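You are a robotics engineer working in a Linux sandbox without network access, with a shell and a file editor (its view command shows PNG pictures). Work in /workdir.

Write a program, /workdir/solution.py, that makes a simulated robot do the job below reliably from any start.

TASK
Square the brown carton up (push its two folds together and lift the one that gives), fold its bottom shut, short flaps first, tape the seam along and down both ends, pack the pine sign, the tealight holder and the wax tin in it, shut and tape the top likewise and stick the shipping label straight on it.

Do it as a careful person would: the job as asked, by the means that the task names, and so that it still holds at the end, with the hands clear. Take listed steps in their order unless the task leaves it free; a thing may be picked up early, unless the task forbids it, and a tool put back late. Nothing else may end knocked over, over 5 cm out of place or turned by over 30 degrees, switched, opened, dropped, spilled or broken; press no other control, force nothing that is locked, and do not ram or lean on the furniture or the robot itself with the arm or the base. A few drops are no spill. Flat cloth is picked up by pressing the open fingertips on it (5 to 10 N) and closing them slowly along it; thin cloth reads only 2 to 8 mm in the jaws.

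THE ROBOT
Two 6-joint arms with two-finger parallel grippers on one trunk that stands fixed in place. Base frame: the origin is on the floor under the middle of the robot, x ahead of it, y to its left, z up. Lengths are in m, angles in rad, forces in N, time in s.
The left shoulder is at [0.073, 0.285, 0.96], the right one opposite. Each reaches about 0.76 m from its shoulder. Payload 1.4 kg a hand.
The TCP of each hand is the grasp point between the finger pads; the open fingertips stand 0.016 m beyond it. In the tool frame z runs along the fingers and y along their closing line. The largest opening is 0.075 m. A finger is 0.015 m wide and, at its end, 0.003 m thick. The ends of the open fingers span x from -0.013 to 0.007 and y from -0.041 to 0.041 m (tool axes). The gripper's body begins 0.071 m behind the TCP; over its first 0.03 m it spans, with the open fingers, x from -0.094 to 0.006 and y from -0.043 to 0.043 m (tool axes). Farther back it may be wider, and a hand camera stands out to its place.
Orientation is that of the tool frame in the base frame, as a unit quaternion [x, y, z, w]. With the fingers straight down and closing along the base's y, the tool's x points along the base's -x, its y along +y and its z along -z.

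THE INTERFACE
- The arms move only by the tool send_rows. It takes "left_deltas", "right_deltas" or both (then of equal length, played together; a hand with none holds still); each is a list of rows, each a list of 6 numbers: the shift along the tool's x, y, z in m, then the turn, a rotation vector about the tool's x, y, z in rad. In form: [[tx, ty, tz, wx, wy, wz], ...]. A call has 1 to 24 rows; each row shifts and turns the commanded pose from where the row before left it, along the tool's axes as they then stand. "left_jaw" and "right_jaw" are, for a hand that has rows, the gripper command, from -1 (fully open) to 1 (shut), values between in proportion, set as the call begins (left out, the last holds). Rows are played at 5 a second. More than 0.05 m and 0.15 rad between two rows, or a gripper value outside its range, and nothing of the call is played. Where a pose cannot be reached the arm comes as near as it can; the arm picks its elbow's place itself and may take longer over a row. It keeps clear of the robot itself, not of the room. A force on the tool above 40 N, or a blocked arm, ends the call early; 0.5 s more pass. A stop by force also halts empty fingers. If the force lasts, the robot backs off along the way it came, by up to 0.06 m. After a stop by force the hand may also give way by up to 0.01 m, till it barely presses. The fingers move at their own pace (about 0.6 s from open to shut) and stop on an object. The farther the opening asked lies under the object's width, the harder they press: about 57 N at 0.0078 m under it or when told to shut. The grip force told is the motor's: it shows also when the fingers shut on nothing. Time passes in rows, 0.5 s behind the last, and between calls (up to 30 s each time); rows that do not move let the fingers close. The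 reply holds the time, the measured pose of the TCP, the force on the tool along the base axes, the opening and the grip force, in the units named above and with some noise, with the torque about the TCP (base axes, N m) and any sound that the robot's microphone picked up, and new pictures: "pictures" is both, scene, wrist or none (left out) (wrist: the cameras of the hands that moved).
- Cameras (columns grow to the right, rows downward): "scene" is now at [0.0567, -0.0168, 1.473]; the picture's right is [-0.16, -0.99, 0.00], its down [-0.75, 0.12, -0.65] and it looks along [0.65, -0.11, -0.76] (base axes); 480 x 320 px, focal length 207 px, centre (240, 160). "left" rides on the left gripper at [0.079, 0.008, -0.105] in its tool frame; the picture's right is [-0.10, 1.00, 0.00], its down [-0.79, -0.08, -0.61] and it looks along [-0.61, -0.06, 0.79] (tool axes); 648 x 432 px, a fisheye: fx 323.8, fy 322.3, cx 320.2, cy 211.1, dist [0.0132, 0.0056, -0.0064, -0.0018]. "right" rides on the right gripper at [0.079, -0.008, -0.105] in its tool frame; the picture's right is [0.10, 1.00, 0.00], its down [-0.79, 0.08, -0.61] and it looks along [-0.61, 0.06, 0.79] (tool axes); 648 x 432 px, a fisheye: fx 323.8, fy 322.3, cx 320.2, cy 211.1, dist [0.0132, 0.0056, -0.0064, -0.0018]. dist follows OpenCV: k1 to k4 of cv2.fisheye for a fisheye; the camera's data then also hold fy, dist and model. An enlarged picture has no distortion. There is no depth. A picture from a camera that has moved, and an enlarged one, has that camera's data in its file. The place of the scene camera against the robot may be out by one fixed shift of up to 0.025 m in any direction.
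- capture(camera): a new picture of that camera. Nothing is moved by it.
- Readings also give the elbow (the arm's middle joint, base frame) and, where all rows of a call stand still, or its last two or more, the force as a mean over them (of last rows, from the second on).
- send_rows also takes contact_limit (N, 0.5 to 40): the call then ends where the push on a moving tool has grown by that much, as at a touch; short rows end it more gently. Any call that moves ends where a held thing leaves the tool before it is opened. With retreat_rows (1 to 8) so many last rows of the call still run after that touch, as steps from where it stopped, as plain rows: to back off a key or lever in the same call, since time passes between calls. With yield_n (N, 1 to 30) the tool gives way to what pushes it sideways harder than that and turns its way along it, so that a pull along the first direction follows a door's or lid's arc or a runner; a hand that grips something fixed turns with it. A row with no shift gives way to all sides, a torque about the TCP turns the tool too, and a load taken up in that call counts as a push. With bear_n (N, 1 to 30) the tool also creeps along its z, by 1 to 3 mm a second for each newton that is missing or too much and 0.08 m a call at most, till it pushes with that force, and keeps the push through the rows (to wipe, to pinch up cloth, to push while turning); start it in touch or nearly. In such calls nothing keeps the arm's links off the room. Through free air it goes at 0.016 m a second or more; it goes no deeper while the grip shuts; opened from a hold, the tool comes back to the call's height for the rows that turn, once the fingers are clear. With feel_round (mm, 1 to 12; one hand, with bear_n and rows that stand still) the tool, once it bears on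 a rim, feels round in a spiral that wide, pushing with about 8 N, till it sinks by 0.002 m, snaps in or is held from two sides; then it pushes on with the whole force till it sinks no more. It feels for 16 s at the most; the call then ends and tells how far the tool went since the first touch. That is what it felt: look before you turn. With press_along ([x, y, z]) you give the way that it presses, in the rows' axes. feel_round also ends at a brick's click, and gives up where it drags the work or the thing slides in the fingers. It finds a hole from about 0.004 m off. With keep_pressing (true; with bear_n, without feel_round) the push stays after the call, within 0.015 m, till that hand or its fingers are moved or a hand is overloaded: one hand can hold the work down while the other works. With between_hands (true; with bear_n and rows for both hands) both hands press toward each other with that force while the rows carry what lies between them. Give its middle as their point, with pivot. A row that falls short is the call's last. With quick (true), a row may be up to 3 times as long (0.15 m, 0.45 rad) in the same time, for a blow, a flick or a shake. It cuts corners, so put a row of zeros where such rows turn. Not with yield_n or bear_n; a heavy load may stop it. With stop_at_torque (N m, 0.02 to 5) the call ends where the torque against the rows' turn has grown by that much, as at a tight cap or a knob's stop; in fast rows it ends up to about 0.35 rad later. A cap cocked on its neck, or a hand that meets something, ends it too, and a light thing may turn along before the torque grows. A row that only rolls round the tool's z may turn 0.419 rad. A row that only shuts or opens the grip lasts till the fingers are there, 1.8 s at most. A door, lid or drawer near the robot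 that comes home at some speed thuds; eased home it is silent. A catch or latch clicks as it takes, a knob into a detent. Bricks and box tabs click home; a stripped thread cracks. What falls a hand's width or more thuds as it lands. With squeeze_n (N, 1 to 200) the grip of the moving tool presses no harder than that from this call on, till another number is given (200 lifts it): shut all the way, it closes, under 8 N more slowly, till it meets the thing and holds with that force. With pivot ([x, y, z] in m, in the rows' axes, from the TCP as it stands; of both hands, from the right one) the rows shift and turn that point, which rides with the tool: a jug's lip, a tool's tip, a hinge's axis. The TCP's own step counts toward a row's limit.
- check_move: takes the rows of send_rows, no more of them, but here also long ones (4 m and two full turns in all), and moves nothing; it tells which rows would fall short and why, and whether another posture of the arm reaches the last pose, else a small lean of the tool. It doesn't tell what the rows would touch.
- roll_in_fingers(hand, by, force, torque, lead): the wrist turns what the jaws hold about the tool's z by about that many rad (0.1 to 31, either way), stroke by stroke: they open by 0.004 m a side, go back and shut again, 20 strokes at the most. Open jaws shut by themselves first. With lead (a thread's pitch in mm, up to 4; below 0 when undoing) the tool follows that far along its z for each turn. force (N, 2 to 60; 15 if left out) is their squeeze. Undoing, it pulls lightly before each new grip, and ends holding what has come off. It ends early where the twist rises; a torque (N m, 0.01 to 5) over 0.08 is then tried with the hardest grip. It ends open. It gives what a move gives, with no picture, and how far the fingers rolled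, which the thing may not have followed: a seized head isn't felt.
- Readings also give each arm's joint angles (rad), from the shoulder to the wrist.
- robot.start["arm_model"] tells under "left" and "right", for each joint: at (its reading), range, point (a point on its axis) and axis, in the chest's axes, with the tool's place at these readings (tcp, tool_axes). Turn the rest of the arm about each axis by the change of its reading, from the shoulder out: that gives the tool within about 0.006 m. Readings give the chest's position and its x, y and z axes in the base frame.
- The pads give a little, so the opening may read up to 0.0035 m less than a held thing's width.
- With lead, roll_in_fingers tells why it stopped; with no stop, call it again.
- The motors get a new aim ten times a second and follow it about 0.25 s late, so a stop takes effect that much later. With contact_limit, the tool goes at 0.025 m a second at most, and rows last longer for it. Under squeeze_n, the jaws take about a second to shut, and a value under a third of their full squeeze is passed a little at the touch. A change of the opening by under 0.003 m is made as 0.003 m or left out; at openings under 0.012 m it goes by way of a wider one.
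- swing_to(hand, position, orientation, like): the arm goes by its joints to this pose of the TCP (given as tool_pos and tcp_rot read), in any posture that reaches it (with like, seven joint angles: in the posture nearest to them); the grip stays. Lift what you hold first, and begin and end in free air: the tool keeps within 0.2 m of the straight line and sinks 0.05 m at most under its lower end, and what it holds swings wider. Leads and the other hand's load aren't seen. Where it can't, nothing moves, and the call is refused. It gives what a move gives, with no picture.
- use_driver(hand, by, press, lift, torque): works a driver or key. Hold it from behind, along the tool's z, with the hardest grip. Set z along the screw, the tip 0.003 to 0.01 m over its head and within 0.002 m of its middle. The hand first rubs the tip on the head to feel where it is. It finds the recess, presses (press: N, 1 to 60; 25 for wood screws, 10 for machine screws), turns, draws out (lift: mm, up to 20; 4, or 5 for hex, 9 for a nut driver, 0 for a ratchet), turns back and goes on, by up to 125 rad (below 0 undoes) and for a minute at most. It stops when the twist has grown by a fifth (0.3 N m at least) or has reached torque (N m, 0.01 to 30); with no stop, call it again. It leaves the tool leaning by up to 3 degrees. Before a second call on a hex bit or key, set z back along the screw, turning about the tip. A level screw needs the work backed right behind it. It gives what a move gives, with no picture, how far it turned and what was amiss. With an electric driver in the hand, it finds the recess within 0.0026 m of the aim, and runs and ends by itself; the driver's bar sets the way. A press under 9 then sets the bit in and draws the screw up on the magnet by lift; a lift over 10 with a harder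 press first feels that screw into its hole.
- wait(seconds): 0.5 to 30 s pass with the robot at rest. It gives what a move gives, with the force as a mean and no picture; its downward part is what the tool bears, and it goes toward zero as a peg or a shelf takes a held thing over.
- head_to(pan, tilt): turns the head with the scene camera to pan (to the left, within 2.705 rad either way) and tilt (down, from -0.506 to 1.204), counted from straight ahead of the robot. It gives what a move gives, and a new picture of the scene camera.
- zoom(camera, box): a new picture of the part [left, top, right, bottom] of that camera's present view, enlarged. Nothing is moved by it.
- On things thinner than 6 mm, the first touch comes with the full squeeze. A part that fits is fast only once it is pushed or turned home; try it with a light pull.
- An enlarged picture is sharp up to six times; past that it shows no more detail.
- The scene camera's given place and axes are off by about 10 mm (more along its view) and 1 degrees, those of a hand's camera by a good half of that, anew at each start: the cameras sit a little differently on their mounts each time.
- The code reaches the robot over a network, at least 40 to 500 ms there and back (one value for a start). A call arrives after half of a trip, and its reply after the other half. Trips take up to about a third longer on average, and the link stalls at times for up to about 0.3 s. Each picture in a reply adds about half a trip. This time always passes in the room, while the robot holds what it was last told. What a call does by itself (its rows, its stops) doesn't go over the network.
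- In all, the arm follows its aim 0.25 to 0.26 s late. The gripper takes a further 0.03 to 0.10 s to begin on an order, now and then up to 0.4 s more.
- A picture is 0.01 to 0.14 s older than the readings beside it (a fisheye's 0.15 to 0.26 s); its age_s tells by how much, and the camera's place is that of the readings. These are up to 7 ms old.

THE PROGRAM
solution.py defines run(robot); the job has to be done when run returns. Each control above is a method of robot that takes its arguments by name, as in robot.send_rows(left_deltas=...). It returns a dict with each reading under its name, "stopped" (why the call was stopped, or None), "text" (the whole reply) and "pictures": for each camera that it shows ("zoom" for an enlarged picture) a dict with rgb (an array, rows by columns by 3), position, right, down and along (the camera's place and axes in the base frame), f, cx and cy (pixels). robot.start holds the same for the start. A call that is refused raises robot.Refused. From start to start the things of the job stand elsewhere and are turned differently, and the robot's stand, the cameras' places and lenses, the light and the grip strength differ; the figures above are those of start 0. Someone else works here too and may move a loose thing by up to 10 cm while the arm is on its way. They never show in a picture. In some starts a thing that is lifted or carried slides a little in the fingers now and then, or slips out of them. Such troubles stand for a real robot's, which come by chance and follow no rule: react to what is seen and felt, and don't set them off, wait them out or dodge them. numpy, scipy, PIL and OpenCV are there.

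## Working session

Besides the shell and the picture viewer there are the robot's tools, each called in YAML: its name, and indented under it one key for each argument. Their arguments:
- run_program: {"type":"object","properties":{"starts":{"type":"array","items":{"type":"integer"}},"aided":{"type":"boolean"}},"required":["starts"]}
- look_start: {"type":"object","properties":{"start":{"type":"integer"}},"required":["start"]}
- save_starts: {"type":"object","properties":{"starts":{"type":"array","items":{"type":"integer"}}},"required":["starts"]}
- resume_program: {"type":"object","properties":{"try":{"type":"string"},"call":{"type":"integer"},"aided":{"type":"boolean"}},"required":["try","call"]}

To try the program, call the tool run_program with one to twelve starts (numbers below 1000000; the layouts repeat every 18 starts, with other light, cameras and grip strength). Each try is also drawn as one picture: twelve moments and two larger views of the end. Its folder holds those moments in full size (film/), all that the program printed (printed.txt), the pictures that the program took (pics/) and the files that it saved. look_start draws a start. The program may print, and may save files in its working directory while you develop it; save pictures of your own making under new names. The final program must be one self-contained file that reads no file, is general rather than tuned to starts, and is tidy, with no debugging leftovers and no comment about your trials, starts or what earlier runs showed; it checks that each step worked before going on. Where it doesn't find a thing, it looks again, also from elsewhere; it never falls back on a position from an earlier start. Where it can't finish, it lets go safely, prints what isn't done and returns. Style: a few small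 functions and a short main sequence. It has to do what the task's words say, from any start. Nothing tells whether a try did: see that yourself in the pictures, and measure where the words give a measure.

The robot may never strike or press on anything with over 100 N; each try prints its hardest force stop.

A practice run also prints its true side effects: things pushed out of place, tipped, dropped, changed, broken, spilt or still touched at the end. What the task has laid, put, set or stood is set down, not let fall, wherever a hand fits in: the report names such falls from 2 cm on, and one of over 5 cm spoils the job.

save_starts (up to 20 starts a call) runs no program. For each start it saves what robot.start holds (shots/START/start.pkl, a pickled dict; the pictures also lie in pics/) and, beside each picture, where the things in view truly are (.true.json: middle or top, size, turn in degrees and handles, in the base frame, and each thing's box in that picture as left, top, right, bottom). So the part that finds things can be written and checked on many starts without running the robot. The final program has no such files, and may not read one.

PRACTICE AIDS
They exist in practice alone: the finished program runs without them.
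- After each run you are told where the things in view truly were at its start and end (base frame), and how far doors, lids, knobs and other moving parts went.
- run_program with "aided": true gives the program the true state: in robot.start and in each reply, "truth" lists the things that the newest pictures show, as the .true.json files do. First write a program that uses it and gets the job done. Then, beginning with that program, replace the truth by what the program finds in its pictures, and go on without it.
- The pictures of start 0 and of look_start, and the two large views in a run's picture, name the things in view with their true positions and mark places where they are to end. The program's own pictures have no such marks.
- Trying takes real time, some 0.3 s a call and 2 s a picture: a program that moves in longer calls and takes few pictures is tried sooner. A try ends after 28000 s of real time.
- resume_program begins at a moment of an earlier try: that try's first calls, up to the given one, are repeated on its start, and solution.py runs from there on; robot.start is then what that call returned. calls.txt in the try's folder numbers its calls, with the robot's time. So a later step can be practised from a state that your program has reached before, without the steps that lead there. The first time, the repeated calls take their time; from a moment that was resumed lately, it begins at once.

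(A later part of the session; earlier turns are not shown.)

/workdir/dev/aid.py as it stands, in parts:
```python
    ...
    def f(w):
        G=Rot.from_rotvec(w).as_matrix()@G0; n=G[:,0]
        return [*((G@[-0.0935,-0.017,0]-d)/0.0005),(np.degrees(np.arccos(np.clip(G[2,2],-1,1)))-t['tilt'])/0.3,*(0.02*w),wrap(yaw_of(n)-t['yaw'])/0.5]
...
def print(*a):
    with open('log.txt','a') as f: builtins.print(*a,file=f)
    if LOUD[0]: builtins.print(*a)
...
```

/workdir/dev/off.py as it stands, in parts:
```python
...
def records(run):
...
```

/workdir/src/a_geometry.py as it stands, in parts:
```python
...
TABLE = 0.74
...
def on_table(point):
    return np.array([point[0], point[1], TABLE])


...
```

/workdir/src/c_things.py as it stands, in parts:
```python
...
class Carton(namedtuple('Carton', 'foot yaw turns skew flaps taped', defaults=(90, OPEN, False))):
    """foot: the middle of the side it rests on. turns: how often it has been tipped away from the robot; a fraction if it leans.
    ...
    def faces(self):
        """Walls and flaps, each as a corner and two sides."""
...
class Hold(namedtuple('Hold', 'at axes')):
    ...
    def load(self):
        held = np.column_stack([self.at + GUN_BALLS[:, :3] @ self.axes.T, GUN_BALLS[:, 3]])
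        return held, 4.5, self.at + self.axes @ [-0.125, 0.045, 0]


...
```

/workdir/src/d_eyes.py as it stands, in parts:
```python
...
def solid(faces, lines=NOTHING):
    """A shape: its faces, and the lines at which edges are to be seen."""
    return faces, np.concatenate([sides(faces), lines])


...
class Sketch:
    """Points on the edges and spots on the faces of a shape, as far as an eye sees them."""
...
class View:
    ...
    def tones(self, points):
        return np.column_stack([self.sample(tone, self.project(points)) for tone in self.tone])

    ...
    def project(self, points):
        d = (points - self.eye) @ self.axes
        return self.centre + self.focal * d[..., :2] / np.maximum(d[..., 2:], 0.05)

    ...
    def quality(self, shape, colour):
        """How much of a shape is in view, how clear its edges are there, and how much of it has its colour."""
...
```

View /workdir/pics/a.png

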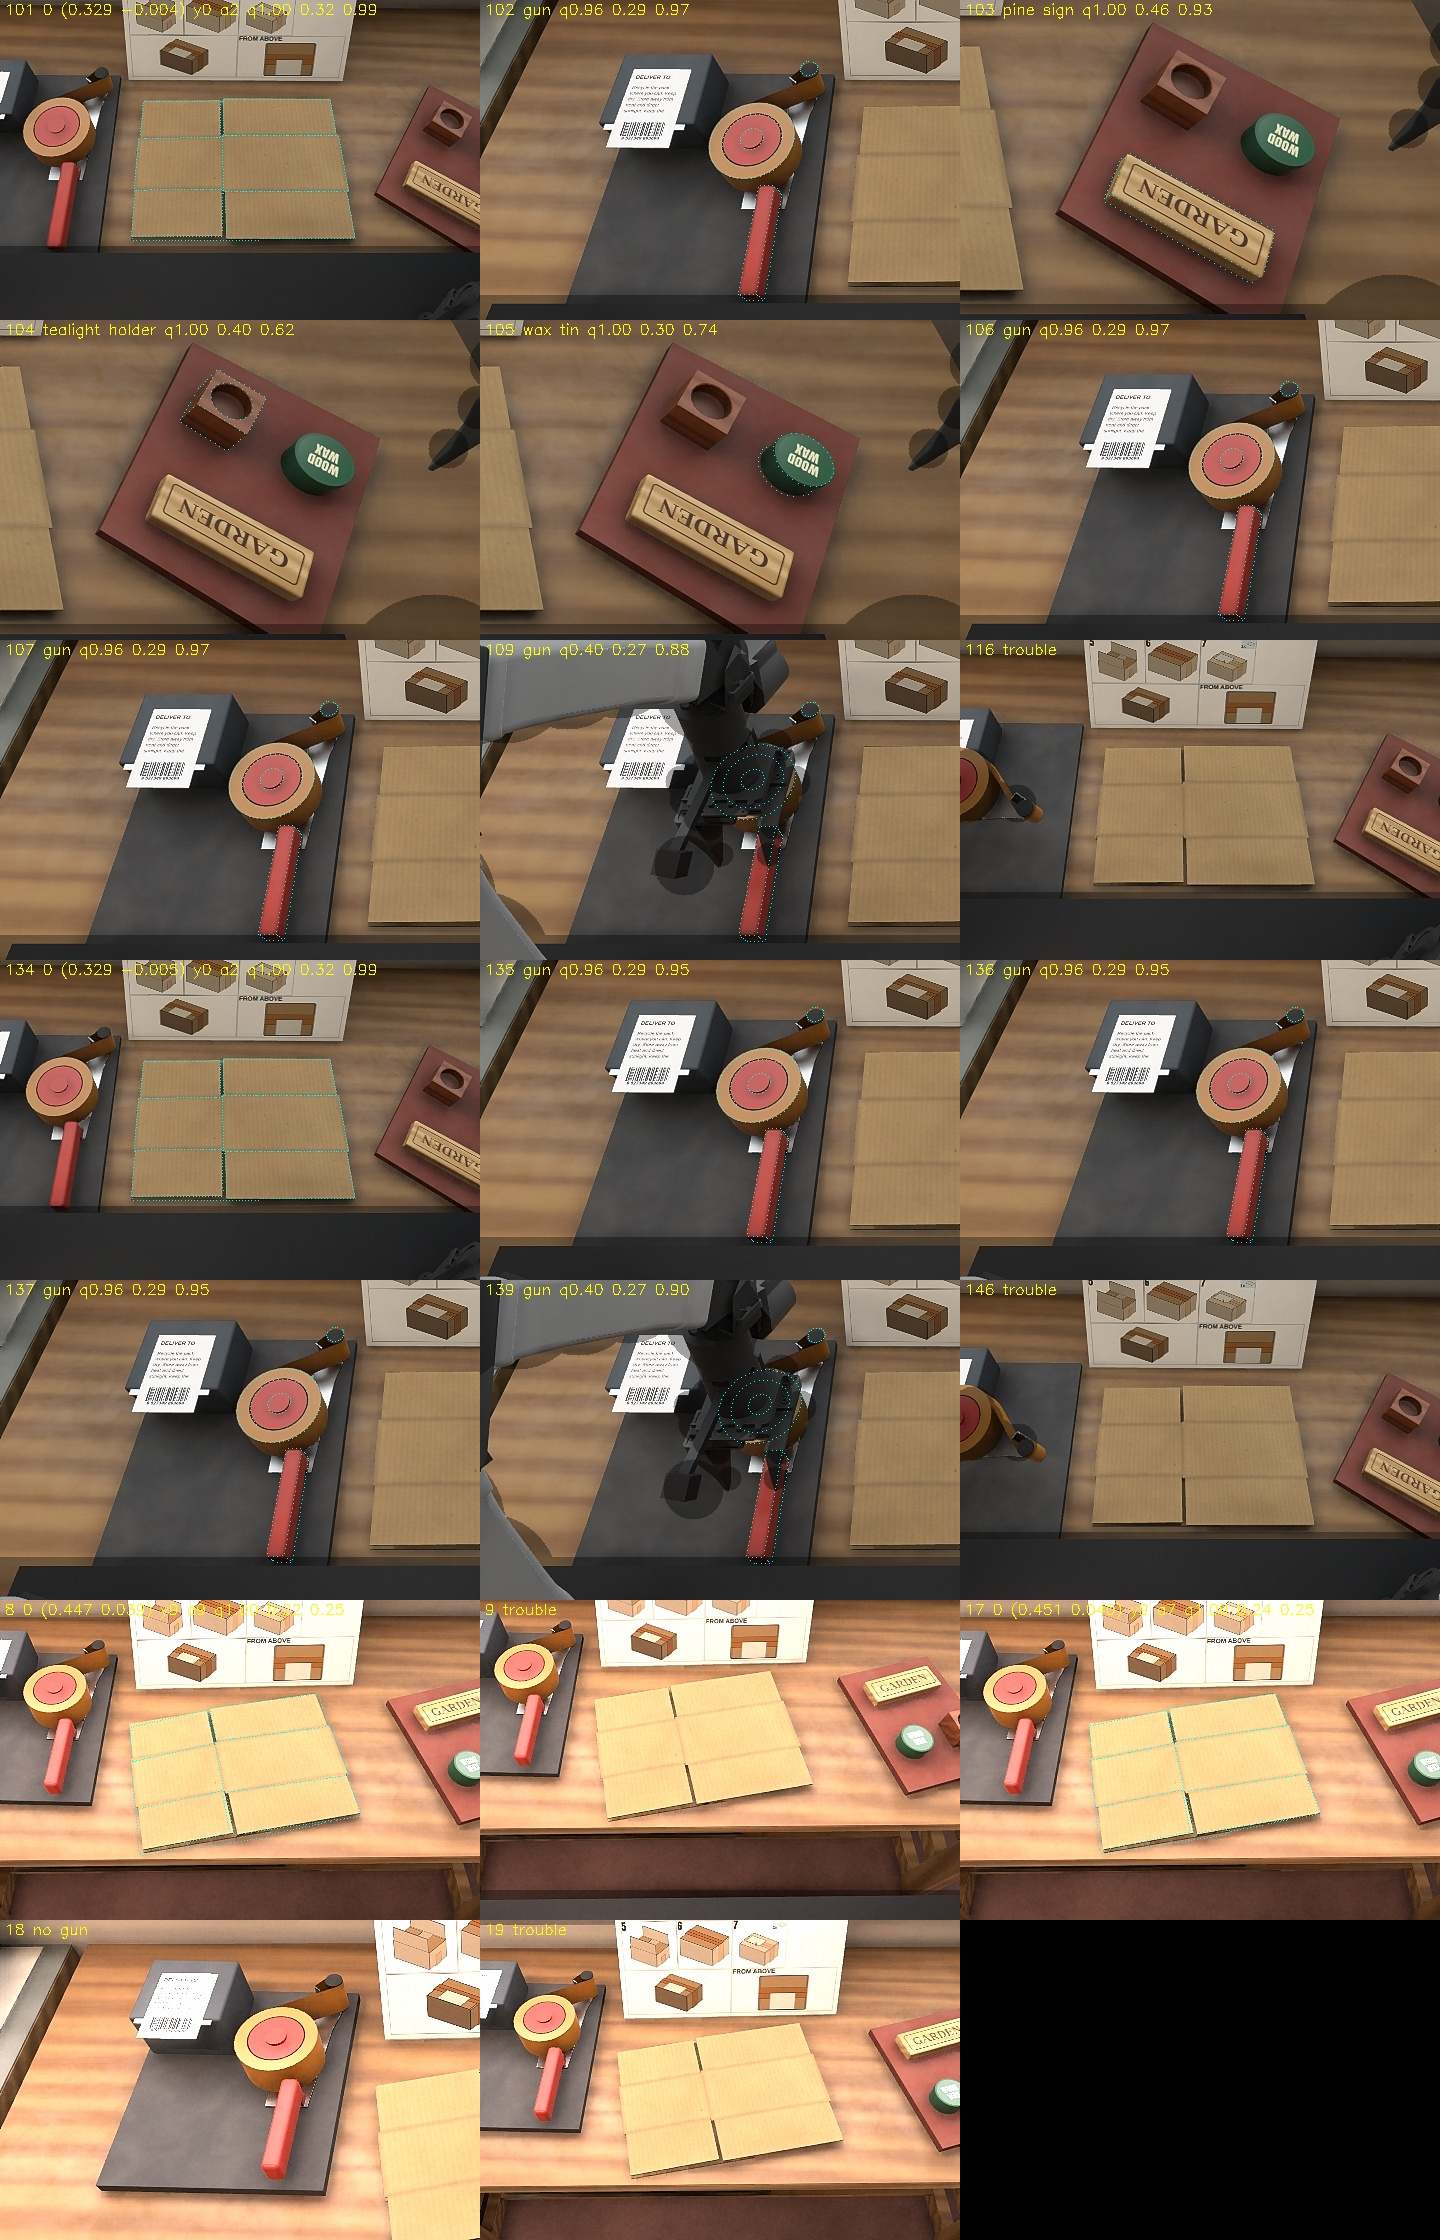

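```bash
cd /workdir && cat src/d_head.py
```

```text
class Eyes:
    """The head camera, and what is known of the things on the table."""

    def __init__(self, robot, arms):
        self.robot, self.arms, self.things = robot, arms, arms.things
        self.mount, self.whole, self.site, self.fed_label, self.label_side = np.zeros(6), None, None, None, None
        self.box, self.or_else, self.lying_gun, self.gun_places = Carton(on_table([0.4, 0]), 0, LYING, FLAT), [], None, {}

    def hidden(self, with_load=True):
        return np.vstack([self.arms.body(hand)[:None if with_load else BODY_BALLS] for hand in SIDE])

    def overview(self):
        self.whole = View(self.robot.head_to(pan=0, tilt=1.0)['pictures']['scene'], self.mount, None, self.hidden())
        return self.whole

    def look(self, point, size, with_load=True):
        """An enlarged picture that reaches size up and down from a point."""
        half = min(160, size * self.whole.focal / ((point - self.whole.eye) @ self.whole.axes[:, 2])) * np.array([1.5, 1])
        middle = np.clip(self.whole.project(point), half, [480, 320] - half)
        reply = self.robot.zoom(camera='scene', box=[int(v) for v in (*(middle - half), *(middle + half))])
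        hidden = self.hidden(with_load)
        return View(reply['pictures']['zoom'], self.mount, self.whole, hidden[norm(hidden[:, :3] - self.whole.eye) < norm(point - self.whole.eye) + size / 2])

    def board(self, name, size, colour, near, swing):
        middle = self.whole.peak(colour, BOARD, 0.22, near, (0.28, 0.32))
        view, shape = self.look(middle, 0.24), slab(size, TABLE)
        x = fit(view, shape, colour, [*middle[:2], 0], 0.08, swing)
        if view.quality(shape(x), colour)[1] > 0.08:
            self.things[name] = standing(x, size, TABLE)
        expect(name in self.things, f'the {name} is not found')
        return view, shape, x

    def take_stock(self):
        """Find everything anew; gives the sights that the camera can be checked by."""
        self.overview()
        sights = [self.board('black board', BLACK_BOARD, 'black', (0.5, 0.38), 30),
                  self.board('red board', RED_BOARD, 'maroon', (0.45, -0.4), 90),
                  self.find_carton(self.whole.peak('card', TABLE + 0.03, 0.25, (0.42, 0), (0.25, 0.4)))]
        middle, board = self.box.middle, self.things['black board']
        self.things['feeder'] = Block(board.middle + board.axes @ [0.083, 0.072, 0.045], board.axes, np.array([0.069, 0.06, 0.0375]))
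        self.things['leaflet'] = leaflet(fit(self.whole, leaflet_shape, 'grey', [middle[0] + 0.2, middle[1], 0], 0.13, 5))
        self.gun()
        return sights

    def survey(self):
        """Find the things, and how the camera sits: by the things' sizes and by the robot's own plate."""
        self.mount[0] -= plate_offset(self.overview())
        self.mount = calibrate(self.take_stock() + [(self.whole, plate_shape, ZERO)], self.mount)
        self.take_stock()

    def gauge_arms(self):
        """The arms are not quite where they read. Find their faults from how their cameras and the head see the leaflet."""
        arms, sheet = self.arms, self.things['leaflet']
        head = self.look(sheet.middle - 0.1 * sheet.axes[:, 0], 0.2)
        sheet = leaflet(head.refine(leaflet_shape, [*(sheet.middle - sheet.axes @ [0.1, 0, 0.154])[:2], yaw_of(sheet.axes[:, 0])], [0.01, 0.01, 3]))
        head_marks, shots = marks(head.picture['rgb'], head.project, sheet), []
        for hand in SIDE:
            for pose in gauging_poses(arms, hand):
                with contextlib.suppress(Trouble):
                    arms.travel(**{hand: pose})
                    arms.reply = self.robot.wait(seconds=0.5)
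                    picture = self.robot.capture(camera=hand)['pictures'][hand]
                    shots.append(hand_shot(hand, arms.angles(hand), picture, head, head_marks, sheet))
            arms.park(hand)
            expect(sum(shot.hand == hand for shot in shots) >= 7, f'the {hand} hand does not see the leaflet')
        faults, miss = arm_faults(shots, head.eye, sheet)  # DEV print('gauge', len(shots), round(miss, 2), np.degrees(faults[:, :6]).round(1).tolist(), (1000 * faults[:, 6:]).round().tolist())
        expect(miss < 2.5, 'the arms are not gauged')
        self.mount[1] -= faults[:, 7].mean()
        faults[:, 7] -= faults[:, 7].mean()
        for hand, fault in zip(SIDE, faults):
            q = solve(hand, arms.aim(hand).tcp, arms.aim(hand).axes)[0]
            FAULTS[hand] = fault
            arms.arm[hand].aim = Pose(*chain(hand, q)[:2], ZERO, ZERO)

    def foresee(self, **changes):
        self.box = self.box._replace(**changes)
        self.things['carton'] = self.box.block()

    def shows_carton(self, view, box, plainly):
        shown, edges, colour = view.quality(solid(box.faces()), 'card')
        return shown > 0.25 and colour > 0.25 and edges > (0.16 if plainly else max(0.085, 0.04 / colour))

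    def carton_place(self):
        """The carton, when only its place can have changed."""
        return self.carton(stiff=True)

    def carton(self, stiff=False, **changes):
        """The carton, looked for where it should be after the given changes, and then around there."""
        self.foresee(**changes)
        view = self.look(self.box.block().middle, 0.19)
        box = fit_carton(view, self.box, stiff=stiff)
        if np.abs(np.subtract(box.flaps, self.box.flaps)).max() > 25:
            box = fit_carton(view, box._replace(skew=self.box.skew))
        if self.shows_carton(view, box, True):
            self.foresee(**box._asdict())
            self.or_else = []
        else:
            self.find_carton(self.box.middle, box)
        return self.box

    def find_carton(self, middle, *likely):
        """Look for the carton in a wide picture, in each of the ways that it may lie."""
        view, found = self.look(middle, 0.27), list(likely)
        for box in (self.box, *self.or_else):
            for skew in {LYING: (FLAT, 32, 54, 83), BOTTOM_UP: (90, 45)[:1 + (max(box.flaps) < 30)]}.get(box.turns, [90]):
                guess = box._replace(foot=on_table(middle), skew=skew)
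                found.append(fit_carton(view, guess._replace(foot=2 * guess.foot - on_table(guess.middle)), 0.11, 40))
            found.append(fit_carton(view, box))
        box = max(found, key=lambda box: view.merit(solid(box.faces()), 'card') * (1.15 if any(box is other for other in likely) else 1))
        expect(self.shows_carton(view, box, False), 'the carton is not found')
        self.box = box
        self.foresee()
        return view, lambda x: solid(box._replace(foot=on_table(x), yaw=x[2], skew=FLAT).faces()), carton_numbers(box)[:3]

    def good(self, name):
        """One of the goods: looked for where it was, then with the hand out of the way all over the right half of the table."""
        def on_board(point):
            return board.gap(on_table(point) + 0.005 * UP) < 0

        def sought(middle, reach, confined):
            view = self.look(middle, max(reach, 0.11) + 0.05)
            view.ground = view.outline(board.corners([0.02, 0.02, 0.035])) if confined else 1 - view.outline(self.box.corners())
            x = fit(view, good_shape(name, BOARD), colour, [*middle[:2], yaw_of(was.axes[:, 0])], reach, swing)
            foot = BOARD if on_board(x) else TABLE
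            x = fit(view, good_shape(name, foot), colour, x, 0.016, min(swing, 5))
            shown, edges, coloured = view.quality(good_shape(name, foot)(x), colour)  # DEV overlay(view, '%s q%.2f %.2f %.2f' % (name, shown, edges, coloured), good_shape(name, foot)(x))
            if shown > 0.3 and edges > (0.17 if confined or reach < 0.02 else 0.24) and coloured > 0.33:
                self.things[name] = standing(x, GOODS[name], foot)
                return True
            return was is not board and norm(x[:2] - was.middle[:2]) < 0.008 and edges > 0.06 and coloured > 0.33

        board = self.things['red board']
        was, (colour, swing) = self.things.get(name, board), COLOUR_AND_SWING[name]
        if sought(was.middle, 0.11 if on_board(was.middle) else 0.012, on_board(was.middle)):
            return self.things[name]
        for aside in (0.5, 0.12):
            self.arms.park('right', aside=aside)
            if any(sought(board.middle + y * LEFT, 0.2, confined) for y, confined in ((0, True), (0, False), (0.25, False))):
                return self.things[name]
        raise Trouble(f'the {name} is not found')

    def label(self):
        """The label on its feeder; its x points away from the robot."""
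        was, shape = self.things.get('label', self.things['feeder']), slab(LABEL, LABEL_HEIGHT)
        view = self.look(was.middle, 0.15)
        x = fit(view, shape, 'white', [*view.peak('white', LABEL_HEIGHT, 0.07, was.middle, (0.11, 0.11))[:2], yaw_of(was.axes[:, 0])], 0.024, 15)
        shown, edges, coloured = view.quality(shape(x), 'white')  # DEV overlay(view, 'label q%.2f %.2f %.2f' % (shown, edges, coloured), shape(x)); print('label', x)
        expect(shown > 0.3 and edges > 0.15 and coloured > 0.5, 'the label is not found')
        self.things['label'] = standing(x, LABEL, LABEL_HEIGHT)
        self.fed_label = self.fed_label or self.things['label']
        return self.things['label']

    def label_waits(self):
        with contextlib.suppress(Trouble):
            return self.label()

    def held_label(self, tcp, axes):
        """The middle of the hanging label's free end, and the way that it points."""
        view, edge = self.look(tcp + 0.05 * axes[:, 2], 0.11, with_load=False), tcp - 0.004 * axes[:, 2]
        x = np.array([*edge[:2], yaw_of(axes[:, 2]), edge[2], 0, -np.degrees(np.arcsin(axes[2, 2])), 20])
        x = view.search(hanging_label, x, view.paint('white'), 0.02, 10, 0.004)[0]
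        x = view.refine(hanging_label, x, [0.01, 0.01, 4, 0.003, 3, 5, 10], (8, 6, 3, 2))
        shown, edges, coloured = view.quality(hanging_label(x), 'white')  # DEV overlay(view, 'held q%.2f %.2f %.2f' % (shown, edges, coloured), hanging_label(x)); print('held label', x, self.th().get('shipping label'))
        expect(edges > 0.15 and coloured > 0.4, 'the label is not seen in the hand')
        start, run = hanging_label(x)[1][-1]
        return start + run / 2, x[2]

    def stuck_label(self, place):
        """By how much the label that lies near a place on the carton is askew."""
        view, shape = self.look(place, 0.12), slab(LABEL, place[2] - 0.002)
        x = fit(view, shape, 'white', [*place[:2], self.box.yaw + 90], 0.04, 20)  # DEV overlay(view, 'stuck q%.2f %.2f %.2f' % view.quality(shape(x), 'white'), shape(x)); print('stuck', np.round(1000 * (x[:2] - place[:2])), round(x[2] - 90 - self.box.yaw, 1), self.th().get('shipping label'))
        expect(view.quality(shape(x), 'white')[2] > 0.5, 'the label is not on the carton')
        return x[2] - 90 - self.box.yaw

    def foresee_gun(self, gun):
        self.lying_gun, self.things['gun'] = gun, gun.block()

    def gun(self):
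        """The lying gun, looked for where it should be and by its red hub."""
        def shape(x):
            return gun_shape(lying_gun(x))

        board = self.things['black board'].middle
        view = self.look(board, 0.22)
        found = [fit(view, shape, 'red', [*view.peak('red', BOARD + 0.055, 0.075, board, (0.28, 0.28))[:2], 0], 0.009, 180)]
        if self.lying_gun:
            known = np.array([*self.lying_gun.hub[:2], yaw_of(self.lying_gun.axes[:, 0])])
            found += [known, fit(view, shape, 'red', known, 0.012, 5)]
        x = max(found, key=lambda x: view.merit(shape(x), 'red'))
        expect(view.quality(shape(x), 'red')[1] > 0.14, 'the tape gun is not found')
        self.foresee_gun(lying_gun(x))
        return self.lying_gun

    def held_gun(self, guess):
        view = self.look(guess.roller + guess.axes @ [-0.1, 0.03, 0], 0.14, with_load=False)
        gun = fit_held_gun(view, guess, self.arms.where('left', ZERO))
        expect(self.arms.gap('left') > 0.012 and view.quality(gun_shape(gun), 'red')[2] > 0.25, 'the tape gun is not seen in the hand')
        return gun
```

```bash
cd /workdir && cat src/d_eyes.py; cat dev/off.py
```

```text
# ---------------------------------------------------------------- seeing

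NO_FACES, NOTHING = np.zeros((0, 3, 3)), np.zeros((0, 2, 3))


def above(values, level, width):
    return 0.5 + 0.5 * np.tanh((values - level) / width)


def sides(faces):
    """The four sides of each face (corner, side, side), as lines (start, run)."""
    o, u, v = np.moveaxis(faces, 1, 0)
    return np.stack([np.concatenate([o, o + v, o, o + u]), np.concatenate([u, u, v, v])], 1)


def solid(faces, lines=NOTHING):
    """A shape: its faces, and the lines at which edges are to be seen."""
    return faces, np.concatenate([sides(faces), lines])


def box_faces(block):
    """The top and the four upright faces of a block."""
    a, b, c = (2 * block.axes * block.half).T
    o = block.middle - (a + b + c) / 2
    return np.array([(o + c, a, b), (o, a, c), (o + b, a, c), (o, b, c), (o + a, b, c)])


def ring(middle, axes, radius, count=20):
    """A circle about the axes' z, as lines."""
    angles = np.linspace(0, 360, count + 1)
    points = middle + 1.008 * radius * (np.outer(cos(angles), axes[:, 0]) + np.outer(sin(angles), axes[:, 1]))
    return np.stack([points[:-1], np.diff(points, axis=0)], 1)


class Sketch:
    """Points on the edges and spots on the faces of a shape, as far as an eye sees them."""

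    def __init__(self, shape, eye, pitch=0.008):
        (faces, lines), self.pitch = shape, pitch
        counts = np.maximum(1, norm(lines[:, 1]) // pitch).astype(int)
        self.line = np.repeat(np.arange(len(lines)), counts)
        self.part = np.concatenate([(np.arange(n) + 0.5) / n for n in counts])[:, None]
        points = self.edges(shape)[0]
        keep = np.flatnonzero(self.in_sight(points, faces, eye))
        keep = keep[np.unique(np.round(unit(points[keep] - eye) / pitch), axis=0, return_index=True)[1]]
        self.line, self.part = self.line[keep], self.part[keep]
        self.points, self.ways = self.edges(shape)
        grid = np.array(list(itertools.product((np.arange(7) + 0.5) / 7, repeat=2)))
        spots = (faces[:, :1] + grid @ faces[:, 1:]).reshape(-1, 3)
        areas = np.abs((np.repeat(np.cross(faces[:, 1], faces[:, 2]), 49, 0) * unit(eye - spots)).sum(1)) / 49
        keep = self.in_sight(spots, faces, eye)
        self.spots, self.areas = spots[keep], areas[keep]

    def edges(self, shape):
        lines = shape[1][self.line]
        return lines[:, 0] + self.part * lines[:, 1], unit(lines[:, 1])

    @staticmethod
    def in_sight(points, faces, eye):
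        normals, rays = np.cross(faces[:, 1], faces[:, 2]), eye - points
        t = ((faces[:, 0] * normals).sum(1) - points @ normals.T) / (rays @ normals.T + 1e-15)
        hits = points[:, None] + t[..., None] * rays[:, None] - faces[:, 0]
        uv = np.einsum('pfi,fij->pfj', hits, np.linalg.pinv(faces[:, 1:]))
        return ~((t > 0.002) & (uv > 0).all(2) & (uv < 1).all(2)).any(1)


class View:
    """A picture of the head camera: where its pixels look, which colours and which edges they show."""

    def __init__(self, picture, mount=np.zeros(6), whole=None, hidden=()):
        self.picture, self.focal = picture, picture['f']
        self.centre = np.array([picture['cx'], picture['cy']]) - 0.5
        self.remount(mount)
        logs = np.log(cv2.GaussianBlur(picture['rgb'].astype(np.float32), (0, 0), 1.0) + 4)
        self.tone = np.array([logs.mean(2), logs[..., 0] - logs[..., 1], logs[..., 1] - logs[..., 2]])
        self.wood = self.wood_tone() if whole is None else whole.wood + self.tone_against(whole)
        self.open, self.ground = np.ones(logs.shape[:2], np.float32), 1
        if whole:
            self.open[max(0, int(self.project(PLATE_EDGE + 0.008 * AHEAD)[1])):] = 0
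        for ball in hidden:
            radius = self.focal * (ball[3] + 0.004) / max(0.1, (ball[:3] - self.eye) @ self.axes[:, 2])
            cv2.circle(self.open, tuple(np.clip(self.project(ball[:3]), -9999, 9999).astype(int).tolist()), int(radius), 0, -1)
        down_slope, right_slope = np.gradient(self.tone * np.float32([1, 2, 1.5])[:, None, None], axis=(1, 2))
        xx, xy, yy = (right_slope ** 2).sum(0), (right_slope * down_slope).sum(0), (down_slope ** 2).sum(0)
        self.slopes = np.sqrt([np.abs(xx * float(sin(a) ** 2) - xy * float(sin(2 * a)) + yy * float(cos(a) ** 2)) for a in range(0, 180, 15)])
        edges = self.slopes / (self.slopes + 0.03)
        edges -= np.roll(edges, 6, 0)
        self.edges = {blur: np.array([(cv2.GaussianBlur(cv2.dilate(e, np.ones((blur, blur))), (0, 0), 0.4 * blur + 0.4) - 0.06) * self.open
                                      for e in edges]) for blur in (1, 5)}

    def remount(self, mount):
        """mount: how the camera really sits against what it tells, as a shift and a turn."""
        self.eye = self.picture['position'] + mount[:3]
        self.axes = Rot.from_rotvec(mount[3:]).as_matrix() @ np.column_stack([self.picture[k] for k in ('right', 'down', 'along')])

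    def wood_tone(self):
        table = np.array(list(itertools.product(np.arange(0.36, 0.66, 0.01), np.arange(-0.75, 0.55, 0.01), [TABLE])))
        tones = self.tones(table)
        return np.median(tones[(tones[:, 1] > 0.12) & (tones[:, 2] > 0.22)], 0)

    def tones(self, points):
        return np.column_stack([self.sample(tone, self.project(points)) for tone in self.tone])

    def tone_against(self, whole):
        """By how much this picture is lighter and tinted, where it shows the same as the first one."""
        points = self.at_height(np.array(list(itertools.product(range(8, 480, 16), range(8, 320, 16)))), TABLE)
        changes = self.tones(points) - whole.tones(points)
        changes = changes[(np.abs(changes[:, 1:]).max(1) < 0.08) & (np.abs(whole.tones(points)[:, 0] - whole.wood[0]) < 0.6)]
        return np.median(changes, 0) if len(changes) > 20 else ZERO

    def colour(self, name):
        """How surely (0 to 1) each pixel has that colour; colours are told against the table's wood."""
        light, red, yellow = self.tone - self.wood[:, None, None]
        grey = above(-red, 0.1, 0.03) * above(-yellow, 0.14, 0.03) * above(red, -0.36, 0.03)
        return {'card': lambda: above(cv2.GaussianBlur(yellow - 1.5 * red, (0, 0), 1.5), 0, 0.03) * above(yellow, -0.1, 0.03) * above(red, -0.15, 0.03),
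                'wood': lambda: above(-np.abs(yellow - 2.1 * red), -0.2, 0.04) * above(yellow, -0.12, 0.03) * above(light, -0.7, 0.1),
                'grey': lambda: grey,
                'black': lambda: grey * above(-light, -0.1, 0.1),
                'white': lambda: grey * above(light, 0.45, 0.1),
                'maroon': lambda: above(red, 0.1, 0.03) * above(-yellow, 0.15, 0.02) * above(-red, -0.4, 0.03),
                'red': lambda: np.maximum(above(red - 0.5 * yellow, 0.45, 0.04) * above(-yellow, 0.1, 0.04), above(red - yellow, 0.6, 0.06)),
                'walnut': lambda: above(red, 0.12, 0.03) * above(yellow, -0.14, 0.02),
                'green': lambda: above(-red, 0.38, 0.03)}[name]().astype(np.float32) * self.ground

    def outline(self, points):
        """A mask of the pixels that the points' hull covers."""
        return cv2.fillConvexPoly(np.zeros_like(self.open), cv2.convexHull(self.project(points).astype(np.int32)), 1)

    def project(self, points):
        d = (points - self.eye) @ self.axes
        return self.centre + self.focal * d[..., :2] / np.maximum(d[..., 2:], 0.05)

    def at_height(self, pixels, z):
        rays = ((pixels - self.centre) / self.focal) @ self.axes[:, :2].T + self.axes[:, 2]
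        return self.eye + rays * (z - self.eye[2]) / np.minimum(rays[..., 2:], -0.01)

    @staticmethod
    def sample(image, pixels, layer=None):
        u, v = np.moveaxis(pixels, -1, 0).astype(np.float32)
        if layer is not None:
            height = image.shape[1]
            image, v = image.reshape(-1, image.shape[2]), np.where((v >= 0) & (v <= height - 1), v + height * layer, -9).astype(np.float32)
        shape = (-1, u.shape[-1])
        return cv2.remap(image, u.reshape(shape), v.reshape(shape), cv2.INTER_LINEAR).reshape(u.shape) if u.size else u

    def directed(self, points, ways):
        pixels = self.project(points)
        way = self.project(points + 0.002 * ways) - pixels
        return pixels, way, np.round(np.arctan2(way[..., 1], way[..., 0]) * 12 / np.pi).astype(int) % 12

    def match(self, sketch, paint, blur, pivot=ZERO, moves=np.zeros((1, 3))):
        """How well a sketch fits the edges and the paint, for each of the moves (x, y, yaw about pivot)."""
        turns = Rot.from_euler('z', -moves[:, 2:], degrees=True).as_matrix()
        shifts = (pivot + moves * [1, 1, 0])[:, None]
        pixels, _, layer = self.directed((sketch.points - pivot) @ turns + shifts, sketch.ways @ turns)
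        spots = self.sample(paint, self.project((sketch.spots - pivot) @ turns + shifts))
        return sketch.pitch * self.sample(self.edges[blur], pixels, layer).sum(1) + 25 * spots @ sketch.areas

    def paint(self, name):
        return (self.colour(name) - 0.5) * self.open

    def search(self, shape, x, paint, reach, swing, step=0.008, swing_step=5):
        """The best of the shape's placings x = (x, y, yaw, ...) on a grid, and its score."""
        shifts, yaws = np.arange(-(reach // step), reach // step + 1) * step, np.arange(-(swing // swing_step), swing // swing_step + 1) * swing_step
        moves = np.array(list(itertools.product(shifts, shifts, yaws)))
        scores = self.match(Sketch(shape(x), self.eye, 0.012), paint, 5, on_table(x), moves)
        return np.concatenate([x[:3] + moves[scores.argmax()], x[3:]]), scores.max()

    def sightings(self, shape, reach, pitch=0.006):
        """Look across the shape's edges for the picture's; gives a function for how far a shape's edges miss those."""
        sketch = Sketch(shape, self.eye, pitch)
        pixels, way, layer = self.directed(sketch.points, sketch.ways)
        across, offsets = unit(way + 1e-9) @ [[0, 1], [-1, 0]], np.arange(-reach, reach + 0.1, 0.25)
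        found = self.sample(self.edges[1], pixels[:, None] + offsets[:, None] * across[:, None], layer[:, None])
        nearest = (found * np.exp(-0.7 * (offsets / reach) ** 2)).argmax(1)
        seen = pixels + offsets[nearest, None] * across
        weight = np.clip(found[np.arange(len(found)), nearest], 0, 0.4) * (norm(way) * norm(sketch.points - self.eye) > 0.0005 * self.focal)
        return lambda shape: 2 * weight * ((self.project(sketch.edges(shape)[0]) - seen) * across).sum(1)

    def refine(self, shape, x, spread, reaches=(6, 3, 2)):
        """Fit the numbers x of a shape to the picture's edges; spread tells how far each may be off."""
        guess, spread = np.array(x, float), np.array(spread, float)
        x = np.zeros(len(guess))
        for reach in reaches:
            miss = self.sightings(shape(guess + x * spread), reach)
            x = adjust(lambda x: miss(shape(guess + x * spread)), x)
        return guess + x * spread

    def quality(self, shape, colour):
        """How much of a shape is in view, how clear its edges are there, and how much of it has its colour."""
        sketch = Sketch(shape, self.eye)
        pixels, _, layer = self.directed(sketch.points, sketch.ways)
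        shown, spots = self.sample(self.open, pixels), self.project(sketch.spots)
        areas = sketch.areas * self.sample(self.open, spots)
        return (shown.mean(), self.sample(self.edges[1], pixels, layer).sum() / (shown.sum() + 1),
                self.sample(self.colour(colour), spots) @ areas / (areas.sum() + 1e-9))

    def merit(self, shape, colour):
        shown, edges, coloured = self.quality(shape, colour)
        return min(shown, 0.4) * edges * (0.2 + coloured)

    def peak(self, colour, z, size, near, within):
        """Where, at height z, a patch of that size shows most of a colour."""
        xs, ys = (near[k] + np.arange(-within[k], within[k], 0.004) for k in (0, 1))
        grid = np.stack(np.broadcast_arrays(xs[:, None], ys, z), -1)
        amount = self.sample(self.colour(colour) * self.open, self.project(grid))
        return grid.reshape(-1, 3)[cv2.GaussianBlur(amount, (0, 0), size / 0.012, borderType=cv2.BORDER_CONSTANT).argmax()]


def adjust(misses, x):
    """Robust Gauss-Newton steps; x is scaled so that it is expected to be about 0 +- 1."""
    for _ in range(2):
        now = misses(x)
        slope = np.column_stack([(misses(x + 0.01 * e) - now) / 0.01 for e in np.eye(len(x))])
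        step = np.zeros(len(x))
        for _ in range(6):
            weighted = slope.T / (1 + ((now + slope @ step) / 0.6) ** 2)
            step = np.linalg.solve(weighted @ slope + np.eye(len(x)), -weighted @ now - x)
        x = x + step
    return x


# offline helpers: exec(open('dev/off.py').read())
import glob,pickle,sys
exec(''.join(open(f).read() for f in sorted(glob.glob('/workdir/src/[a-y]*.py'))+['/workdir/dev/aid.py']).replace('  # DEV ','; '))
def records(run):
    f=open(min(glob.glob('/workdir/runs/%s*/data.pkl'%run),key=len),'rb'); whole=None
    while True:
        try: d=pickle.load(f)
        except EOFError: return
        if d['whole'] is not None: whole=View(d['whole'],d['mount'])
        whole.remount(d['mount']); d['pic']['rgb']=cv2.imdecode(d['pic']['rgb'],1); d['w']=whole
        d['view']=lambda d=d:View(d['pic'],d['mount'],d['w'],d['hidden']); d['th']={t['name']:t for t in d['truth'] or []}
        yield d
def drawn(v,text,*shapes):
    im=(v.picture['rgb']*(0.65+0.35*v.open)[...,None]).astype(np.uint8)
    for s in shapes:
        for u in v.project(Sketch(s,v.eye,0.005).points): cv2.circle(im,tuple(int(k) for k in np.round(u)),0,(0,255,255),-1)
    cv2.putText(im,text,(4,14),0,0.5,(255,255,0),1); return im[...,::-1]
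def sheet(ims,cols=3,sc=1.0):
    ims=[cv2.resize(i,None,fx=sc,fy=sc,interpolation=cv2.INTER_AREA) for i in ims]; ims+=[ims[0]*0]*(-len(ims)%cols)
    cv2.imwrite('/workdir/pics/a.png',np.vstack([np.hstack(ims[i:i+cols]) for i in range(0,len(ims),cols)]))
LOUD[0]=True; print=builtins.print
```

```bash
cd /workdir && cat src/d_find.py
```

```text
# ---------------------------------------------------------------- finding the things

BLACK_BOARD, RED_BOARD = (0.33, 0.28, 0.015), (0.2, 0.26, 0.015)
LABEL_HEIGHT = BOARD + 0.075
PLATE_EDGE = np.array([0.156, -0.25, 0.893])
COLOUR_AND_SWING = {'pine sign': ('wood', 90), 'tealight holder': ('walnut', 45), 'wax tin': ('green', 0)}
# For each flap: the angles that it may have, and how much a degree off the expected one counts against a fit.
FLAP_ANGLES = 2 * [(range(-6, 97, 3), 0.0006)] + 2 * [(range(-45, 112, 3), 0.0012)]
MOUNT_SPREAD = 0.01


def standing(x, size, foot):
    return Block(np.array([x[0], x[1], foot + size[2] / 2]), yawed(x[2]), np.array(size) / 2)


def slab(size, foot):
    """The shape, by (x, y, yaw), of a block that stands at height foot."""
    return lambda x: solid(box_faces(standing(x, size, foot)))


def square(middle, axes, side):
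    return np.array([(middle - axes @ [side / 2, side / 2, 0], side * axes[:, 0], side * axes[:, 1])])


def good_shape(name, foot):
    def shape(x):
        block = standing(x, GOODS[name], foot)
        top = block.middle + block.half[2] * UP
        if name == 'wax tin':
            rim, height = ring(top, block.axes, 0.028, 16), 2 * block.half[2] * UP
            wall = np.concatenate([ring(top, block.axes, 0.027, 16), np.tile(-height, (16, 1, 1))], 1)
            return np.vstack([wall, square(top, block.axes, 0.039)]), np.vstack([rim, rim - [height, ZERO]])
        return solid(box_faces(block), ring(top, block.axes, 0.0204) if name == 'tealight holder' else NOTHING)
    return shape


def gun_shape(gun):
    def top(point, z):
        return gun.roller + gun.axes @ (point + z * UP)

    handle = box_faces(Block(top(np.array([-0.231, 0.033, 0]), 0), gun.axes, np.array([0.064, 0.01, 0.018])))
    rings = [ring(top(point, z), gun.axes, radius)
             for point, z, radius in ((ROLL, 0.026, 0.053), (ROLL, 0.026, 0.0375), (ROLL, 0.029, 0.0145), (ZERO, 0.0275, ROLLER))]
    return np.vstack([handle, square(top(ROLL, 0.026), gun.axes, 0.04)]), np.vstack([sides(handle), *rings])


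def lying_gun(x):
    """The gun on its board, by (x, y, yaw) of its roll."""
    return Gun(np.array([x[0], x[1], BOARD + 0.029]) - yawed(x[2]) @ ROLL, yawed(x[2]))


def hanging_label(x):
    """The label's shape by (x, y, yaw, z) of its held end, and by how it is rolled, is pitched and droops."""
    axes = yawed(x[2]) @ turn(AHEAD, x[4])
    runs, width = [LABEL[0] / 3 * axes @ turn(LEFT, x[5] + k * x[6])[:, 0] for k in (0, 0.7, 1)], LABEL[1] * axes[:, 1]
    corners = np.cumsum([x[[0, 1, 3]] - width / 2, *runs[:2]], 0)
    faces = np.array([(corner, run, width) for corner, run in zip(corners, runs)])
    return faces, sides(faces)[[*range(7), 11]]


def leaflet(x):
    axes = yawed(x[2]) @ turn(LEFT, 30.5)
    return Block(on_table(x) + axes @ [0.1, 0, 0.154], axes, np.array([0.1, 0.211, 0.151]))


def leaflet_shape(x):
    return NO_FACES, sides(box_faces(leaflet(x))[3:4])


def plate_shape(x):
    return NO_FACES, np.array([(PLATE_EDGE, 0.35 * LEFT)])


def carton_of(box, x):
    return box._replace(foot=on_table(x), yaw=x[2], skew=x[3], flaps=tuple(x[4:]))


def carton_shape(box):
    """The carton's shape by (x, y, yaw, skew, four flaps)."""
    return lambda x: solid(carton_of(box, x).faces())


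def carton_numbers(box):
    return np.array([*box.foot[:2], box.yaw, box.skew, *box.flaps])


def fit(view, shape, colour, guess, reach, swing):
    """(x, y, yaw) of a thing of a known shape and colour."""
    paint = view.paint(colour)
    x = view.search(shape, np.array(guess, float), paint, reach, swing, max(0.004, reach / 8))[0]
    x = view.search(shape, x, paint, max(0.006, reach / 8), min(swing, 4), 0.003, 2)[0]
    return view.refine(shape, x, [0.01, 0.01, 3])


def fit_carton(view, box, reach=0.024, swing=10, stiff=False):
    """The carton near a guess; a stiff one keeps its skew and its flaps."""
    shape, paint = carton_shape(box), view.paint('card')

    def varied(x, index, values):
        return [np.concatenate([x[:index], [value], x[index + 1:]]) for value in values]

    def sharpness(x):
        return view.match(Sketch(shape(x), view.eye), paint * (box.turns == LYING), 1)[0]

    shears, folds = (box.turns in ways and not (stiff or box.taped) for ways in ((LYING, BOTTOM_UP), (BOTTOM_UP, UPRIGHT)))
    x = view.search(shape, carton_numbers(box), paint, reach, swing, 0.008 if reach < 0.05 else 0.012)[0]
    if box.turns % 1:
        tilted = [box._replace(turns=BOTTOM_UP + tilt / 90) for tilt in range(25, 76, 4)]
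        (x, _), box = max(((view.search(carton_shape(b), x, paint, 0.024, 0, 0.006), b) for b in tilted), key=lambda found: found[0][1])
        shape = carton_shape(box)
    elif shears:
        skews = (FLAT, 13, 22, 32, 43, 54, 65, 75, 83, 90, 98, 108) if box.turns == LYING else (25, 35, 45, 55, 65, 75, 82, 90, 98, 110)
        tries = varied(x, 3, [skew for skew in skews if abs(skew - box.skew) < 25])
        x = max((view.search(shape, t, paint, 0.016, 0 if box.turns == LYING else 5) for t in tries), key=lambda found: found[1])[0]
    x = view.search(shape, x, paint, 0.008, 4, 0.004, 2)[0]
    spread = [0.01, 0.01, 3, *np.where([shears and x[3] > FLAT] + [folds] * 4, 4, 1e-3)]
    x = view.refine(shape, x, spread)
    if shears and box.turns == LYING and x[3] > 50:
        skews = np.add.outer([x[3], 180 - x[3]], np.arange(-9, 10, 1.5)).flat
        x = max((t + np.pad(0.15 * (cos(t[3]) - cos(x[3])) * yawed(x[2])[:2, 1], (0, 6)) for t in varied(x, 3, skews)), key=sharpness)
    elif folds:
        for index, (guess, (angles, cost)) in enumerate(zip(box.flaps, FLAP_ANGLES[:2 if min(box.flaps[:2]) > 40 else 4]), 4):
            x = max(varied(x, index, angles), key=lambda t: sharpness(t) - cost * min(abs(t[index] - guess), 35))
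    return carton_of(box, view.refine(shape, x, spread, (2, 2)))


def fit_held_gun(view, gun, grip):
    """The gun near a guess, which is off mainly by a swing between the finger pads; its red hub leads the way."""
    def turned(x):
        spin = Rot.from_rotvec(gun.axes @ x[3:]).as_matrix()
        return Gun(grip + x[:3] + spin @ (gun.roller - grip), spin @ gun.axes)

    def fitted(swing):
        start = np.array([0, 0, 0, 0, swing, 0])
        x = start + spread * least_squares(lambda x: [*(view.project(turned(start + spread * x).hub) - hub), *x], np.zeros(6)).x
        return turned(view.refine(lambda x: gun_shape(turned(x)), x, spread, (6, 4, 3, 2)))

    spread = np.array([0.005, 0.005, 0.005, 0.02, 0.08, 0.02])
    hub = view.project(view.peak('red', gun.hub[2], 0.05, gun.hub, (0.05, 0.05)))
    return max(map(fitted, (0, -0.12, 0.12)), key=lambda gun: view.merit(gun_shape(gun), 'red'))


def plate_offset(view):
    """How far ahead of its place the edge of the robot's own plate seems to lie."""
    offsets = np.arange(-0.05, 0.05, 0.001)
    grid = PLATE_EDGE + offsets[:, None, None] * AHEAD + np.linspace(0, 0.35, 30)[:, None] * LEFT
    return offsets[np.cumsum(view.sample(view.colour('grey'), view.project(grid)).mean(1) - 0.6).argmax()]


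def calibrate(sights, mount):
    """The camera's mount that fits best to things of known size and height; a sight is (view, shape, (x, y, yaw))."""
    numbers = np.concatenate([mount / MOUNT_SPREAD, np.zeros(3 * len(sights))])

    def shapes(numbers):
        for (view, shape, x), change in zip(sights, numbers[6:].reshape(-1, 3)):
            view.remount(numbers[:6] * MOUNT_SPREAD)
            yield view, shape(x + change * [0.05, 0.05, 5])

    for reach in (6, 5, 4, 3, 2, 2):
        misses = [view.sightings(shape, reach, 0.008) for view, shape in shapes(numbers)]
        numbers = adjust(lambda numbers: np.concatenate([miss(shape) for miss, (_, shape) in zip(misses, shapes(numbers))]), numbers)
    return numbers[:6] * MOUNT_SPREAD
```

```bash
cd /workdir && cat > /tmp/t5.py <<'EOF'
exec(open('/workdir/dev/off.py').read())
rows=[]
for run in sorted(glob.glob('runs/204_start*')+glob.glob('runs/200_start*')+glob.glob('runs/194_start*')+glob.glob('runs/188_start*')):
    if run[-3:] in [r[1][-3:] for r in rows]: continue
    for d in records(run[5:]):
        if d['tag']=='find_carton':
            v=d['view'](); t=d['th'].get('brown carton back wall') or d['th'].get('brown carton front wall')
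            st=pickle.load(open(sorted(glob.glob(run+'/s_*.pkl'),key=lambda f:int(f.split('_')[-1][:-4]))[0],'rb')); b=Carton(*st['e']['box']) if run[-3:]!='139' else Carton(on_table([0.451,0.04]),9,0,2)
            sk=Sketch(solid(b.faces()),v.eye); px=v.project(sk.spots).astype(int).clip(0,[479,319]); rgb=np.median(v.picture['rgb'][px[:,1],px[:,0]],0)
            w=d['w']; table=np.array(list(itertools.product(np.arange(0.36,0.66,0.01),np.arange(-0.75,0.55,0.01),[TABLE]))); tones=w.tones(table); ok=(tones[:,1]>0.12)&(tones[:,2]>0.22)
            p=w.project(table[ok]).astype(int).clip(0,[479,319]); wr=w.picture['rgb'][p[:,1],p[:,0]]
            rows.append((-rgb[0],run[5:],'card',rgb,'wood',np.median(wr,0),'clip %.2f'%(wr[:,0]>250).mean(),'woodtone',v.wood.round(2),'card-wood',(np.median(v.tones(sk.spots),0)-v.wood).round(2),'q',np.round(v.quality(solid(b.faces()),'card'),2))); break
for r in sorted(rows,key=lambda r:r[0])[:14]: print(*r[1:])
print('...')
for r in sorted(rows,key=lambda r:r[0])[-4:]: print(*r[1:])
print(len(rows))
EOF
python3 /tmp/t5.py; ls shots | wc -l; ls shots | tr '\n' ' '
```

```text
204_start139 card [255. 222. 153.] wood [169. 123.  91.] clip 0.01 woodtone [5.24 0.3  0.33] card-wood [ 0.1  -0.17  0.03] q [1.   0.17 0.28]
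188_start114 card [188. 154. 109.] wood [122.  96.  72.] clip 0.00 woodtone [4.92 0.21 0.32] card-wood [ 0.1  -0.01  0.02] q [ 1.   -0.04  0.86]
194_start121 card [187. 154. 110.] wood [125.  99.  74.] clip 0.00 woodtone [4.89 0.21 0.31] card-wood [ 0.13 -0.02  0.02] q [1.   0.05 0.92]
188_start112 card [183. 147. 104.] wood [114.  87.  64.] clip 0.00 woodtone [4.89 0.23 0.31] card-wood [ 0.08 -0.02  0.03] q [1.   0.11 0.89]
188_start113 card [182. 153. 109.] wood [99. 80. 61.] clip 0.00 woodtone [4.81 0.19 0.3 ] card-wood [ 0.19 -0.02  0.02] q [ 1.   -0.01  0.88]
200_start132 card [182. 146. 100.] wood [118.  90.  66.] clip 0.00 woodtone [4.83 0.24 0.33] card-wood [ 0.13 -0.02  0.04] q [1.   0.03 0.9 ]
200_start134 card [179. 145. 104.] wood [84. 64. 47.] clip 0.00 woodtone [4.66 0.24 0.31] card-wood [ 0.31 -0.04  0.01] q [1.   0.11 0.93]
194_start118 card [178. 137.  94.] wood [87. 64. 46.] clip 0.00 woodtone [4.66 0.27 0.33] card-wood [ 0.25 -0.02  0.03] q [1.   0.   0.89]
200_start129 card [177. 146. 104.] wood [92. 72. 54.] clip 0.00 woodtone [4.75 0.22 0.3 ] card-wood [ 0.21 -0.03  0.02] q [1.   0.13 0.95]
188_start101 card [175. 145. 103.] wood [123.  98.  73.] clip 0.00 woodtone [4.73 0.2  0.3 ] card-wood [ 0.22 -0.02  0.04] q [1.   0.09 0.91]
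188_start115 card [173. 140.  95.] wood [97. 75. 54.] clip 0.00 woodtone [4.77 0.23 0.34] card-wood [ 0.15 -0.02  0.04] q [1.   0.18 0.98]
194_start125 card [173. 147. 108.] wood [84. 68. 51.] clip 0.00 woodtone [4.68 0.19 0.28] card-wood [ 0.29 -0.03  0.02] q [1.   0.2  0.98]
200_start127 card [173. 139.  98.] wood [89. 69. 52.] clip 0.00 woodtone [4.72 0.23 0.32] card-wood [ 0.2  -0.02  0.02] q [1.   0.13 0.96]
194_start120 card [172. 143. 103.] wood [96.  76.  57.5] clip 0.00 woodtone [4.8 0.2 0.3] card-wood [ 0.14 -0.02  0.02] q [1.   0.13 0.91]
...
204_start136 card [148. 122.  87.] wood [95. 75. 56.] clip 0.00 woodtone [4.48 0.22 0.3 ] card-wood [ 0.3  -0.03  0.02] q [1.   0.16 0.95]
188_start116 card [147. 122.  87.] wood [93. 72. 53.] clip 0.00 woodtone [4.46 0.22 0.3 ] card-wood [ 0.33 -0.04  0.02] q [1.   0.08 0.91]
188_start104 card [146. 119.  85.] wood [89. 69. 50.] clip 0.00 woodtone [4.41 0.23 0.32] card-wood [ 0.36 -0.04  0.01] q [1.   0.17 0.98]
200_start131 card [140. 115.  83.] wood [100.  79.  60.] clip 0.00 woodtone [4.53 0.21 0.3 ] card-wood [ 0.21 -0.02  0.02] q [1.   0.05 0.94]
35
18
0 1 10 11 12 13 14 15 16 17 2 3 4 5 6 7 8 9 
```

save_starts:
  starts: [139,140,141,143,144,145,146,147,148,149,150,151,152,153,154,155,156,157,158,159]

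```text
shots/139: start.pkl, pics/000_scene.true.json, pics/000_right.true.json, pics/000_left.true.json
shots/140: start.pkl, pics/000_scene.true.json, pics/000_right.true.json, pics/000_left.true.json
shots/141: start.pkl, pics/000_scene.true.json, pics/000_right.true.json, pics/000_left.true.json
shots/143: start.pkl, pics/000_scene.true.json, pics/000_right.true.json, pics/000_left.true.json
shots/144: start.pkl, pics/000_scene.true.json, pics/000_right.true.json, pics/000_left.true.json
shots/145: start.pkl, pics/000_scene.true.json, pics/000_right.true.json, pics/000_left.true.json
shots/146: start.pkl, pics/000_scene.true.json, pics/000_right.true.json, pics/000_left.true.json
shots/147: start.pkl, pics/000_scene.true.json, pics/000_right.true.json, pics/000_left.true.json
shots/148: start.pkl, pics/000_scene.true.json, pics/000_right.true.json, pics/000_left.true.json
shots/149: start.pkl, pics/000_scene.true.json, pics/000_right.true.json, pics/000_left.true.json
shots/150: start.pkl, pics/000_scene.true.json, pics/000_right.true.json, pics/000_left.true.json
shots/151: start.pkl, pics/000_scene.true.json, pics/000_right.true.json, pics/000_left.true.json
shots/152: start.pkl, pics/000_scene.true.json, pics/000_right.true.json, pics/000_left.true.json
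shots/153: start.pkl, pics/000_scene.true.json, pics/000_right.true.json, pics/000_left.true.json
shots/154: start.pkl, pics/000_scene.true.json, pics/000_right.true.json, pics/000_left.true.json
shots/155: start.pkl, pics/000_scene.true.json, pics/000_right.true.json, pics/000_left.true.json
shots/156: start.pkl, pics/000_scene.true.json, pics/000_right.true.json, pics/000_left.true.json
shots/157: start.pkl, pics/000_scene.true.json, pics/000_right.true.json, pics/000_left.true.json
shots/158: start.pkl, pics/000_scene.true.json, pics/000_right.true.json, pics/000_left.true.json
shots/159: start.pkl, pics/000_scene.true.json, pics/000_right.true.json, pics/000_left.true.json
```

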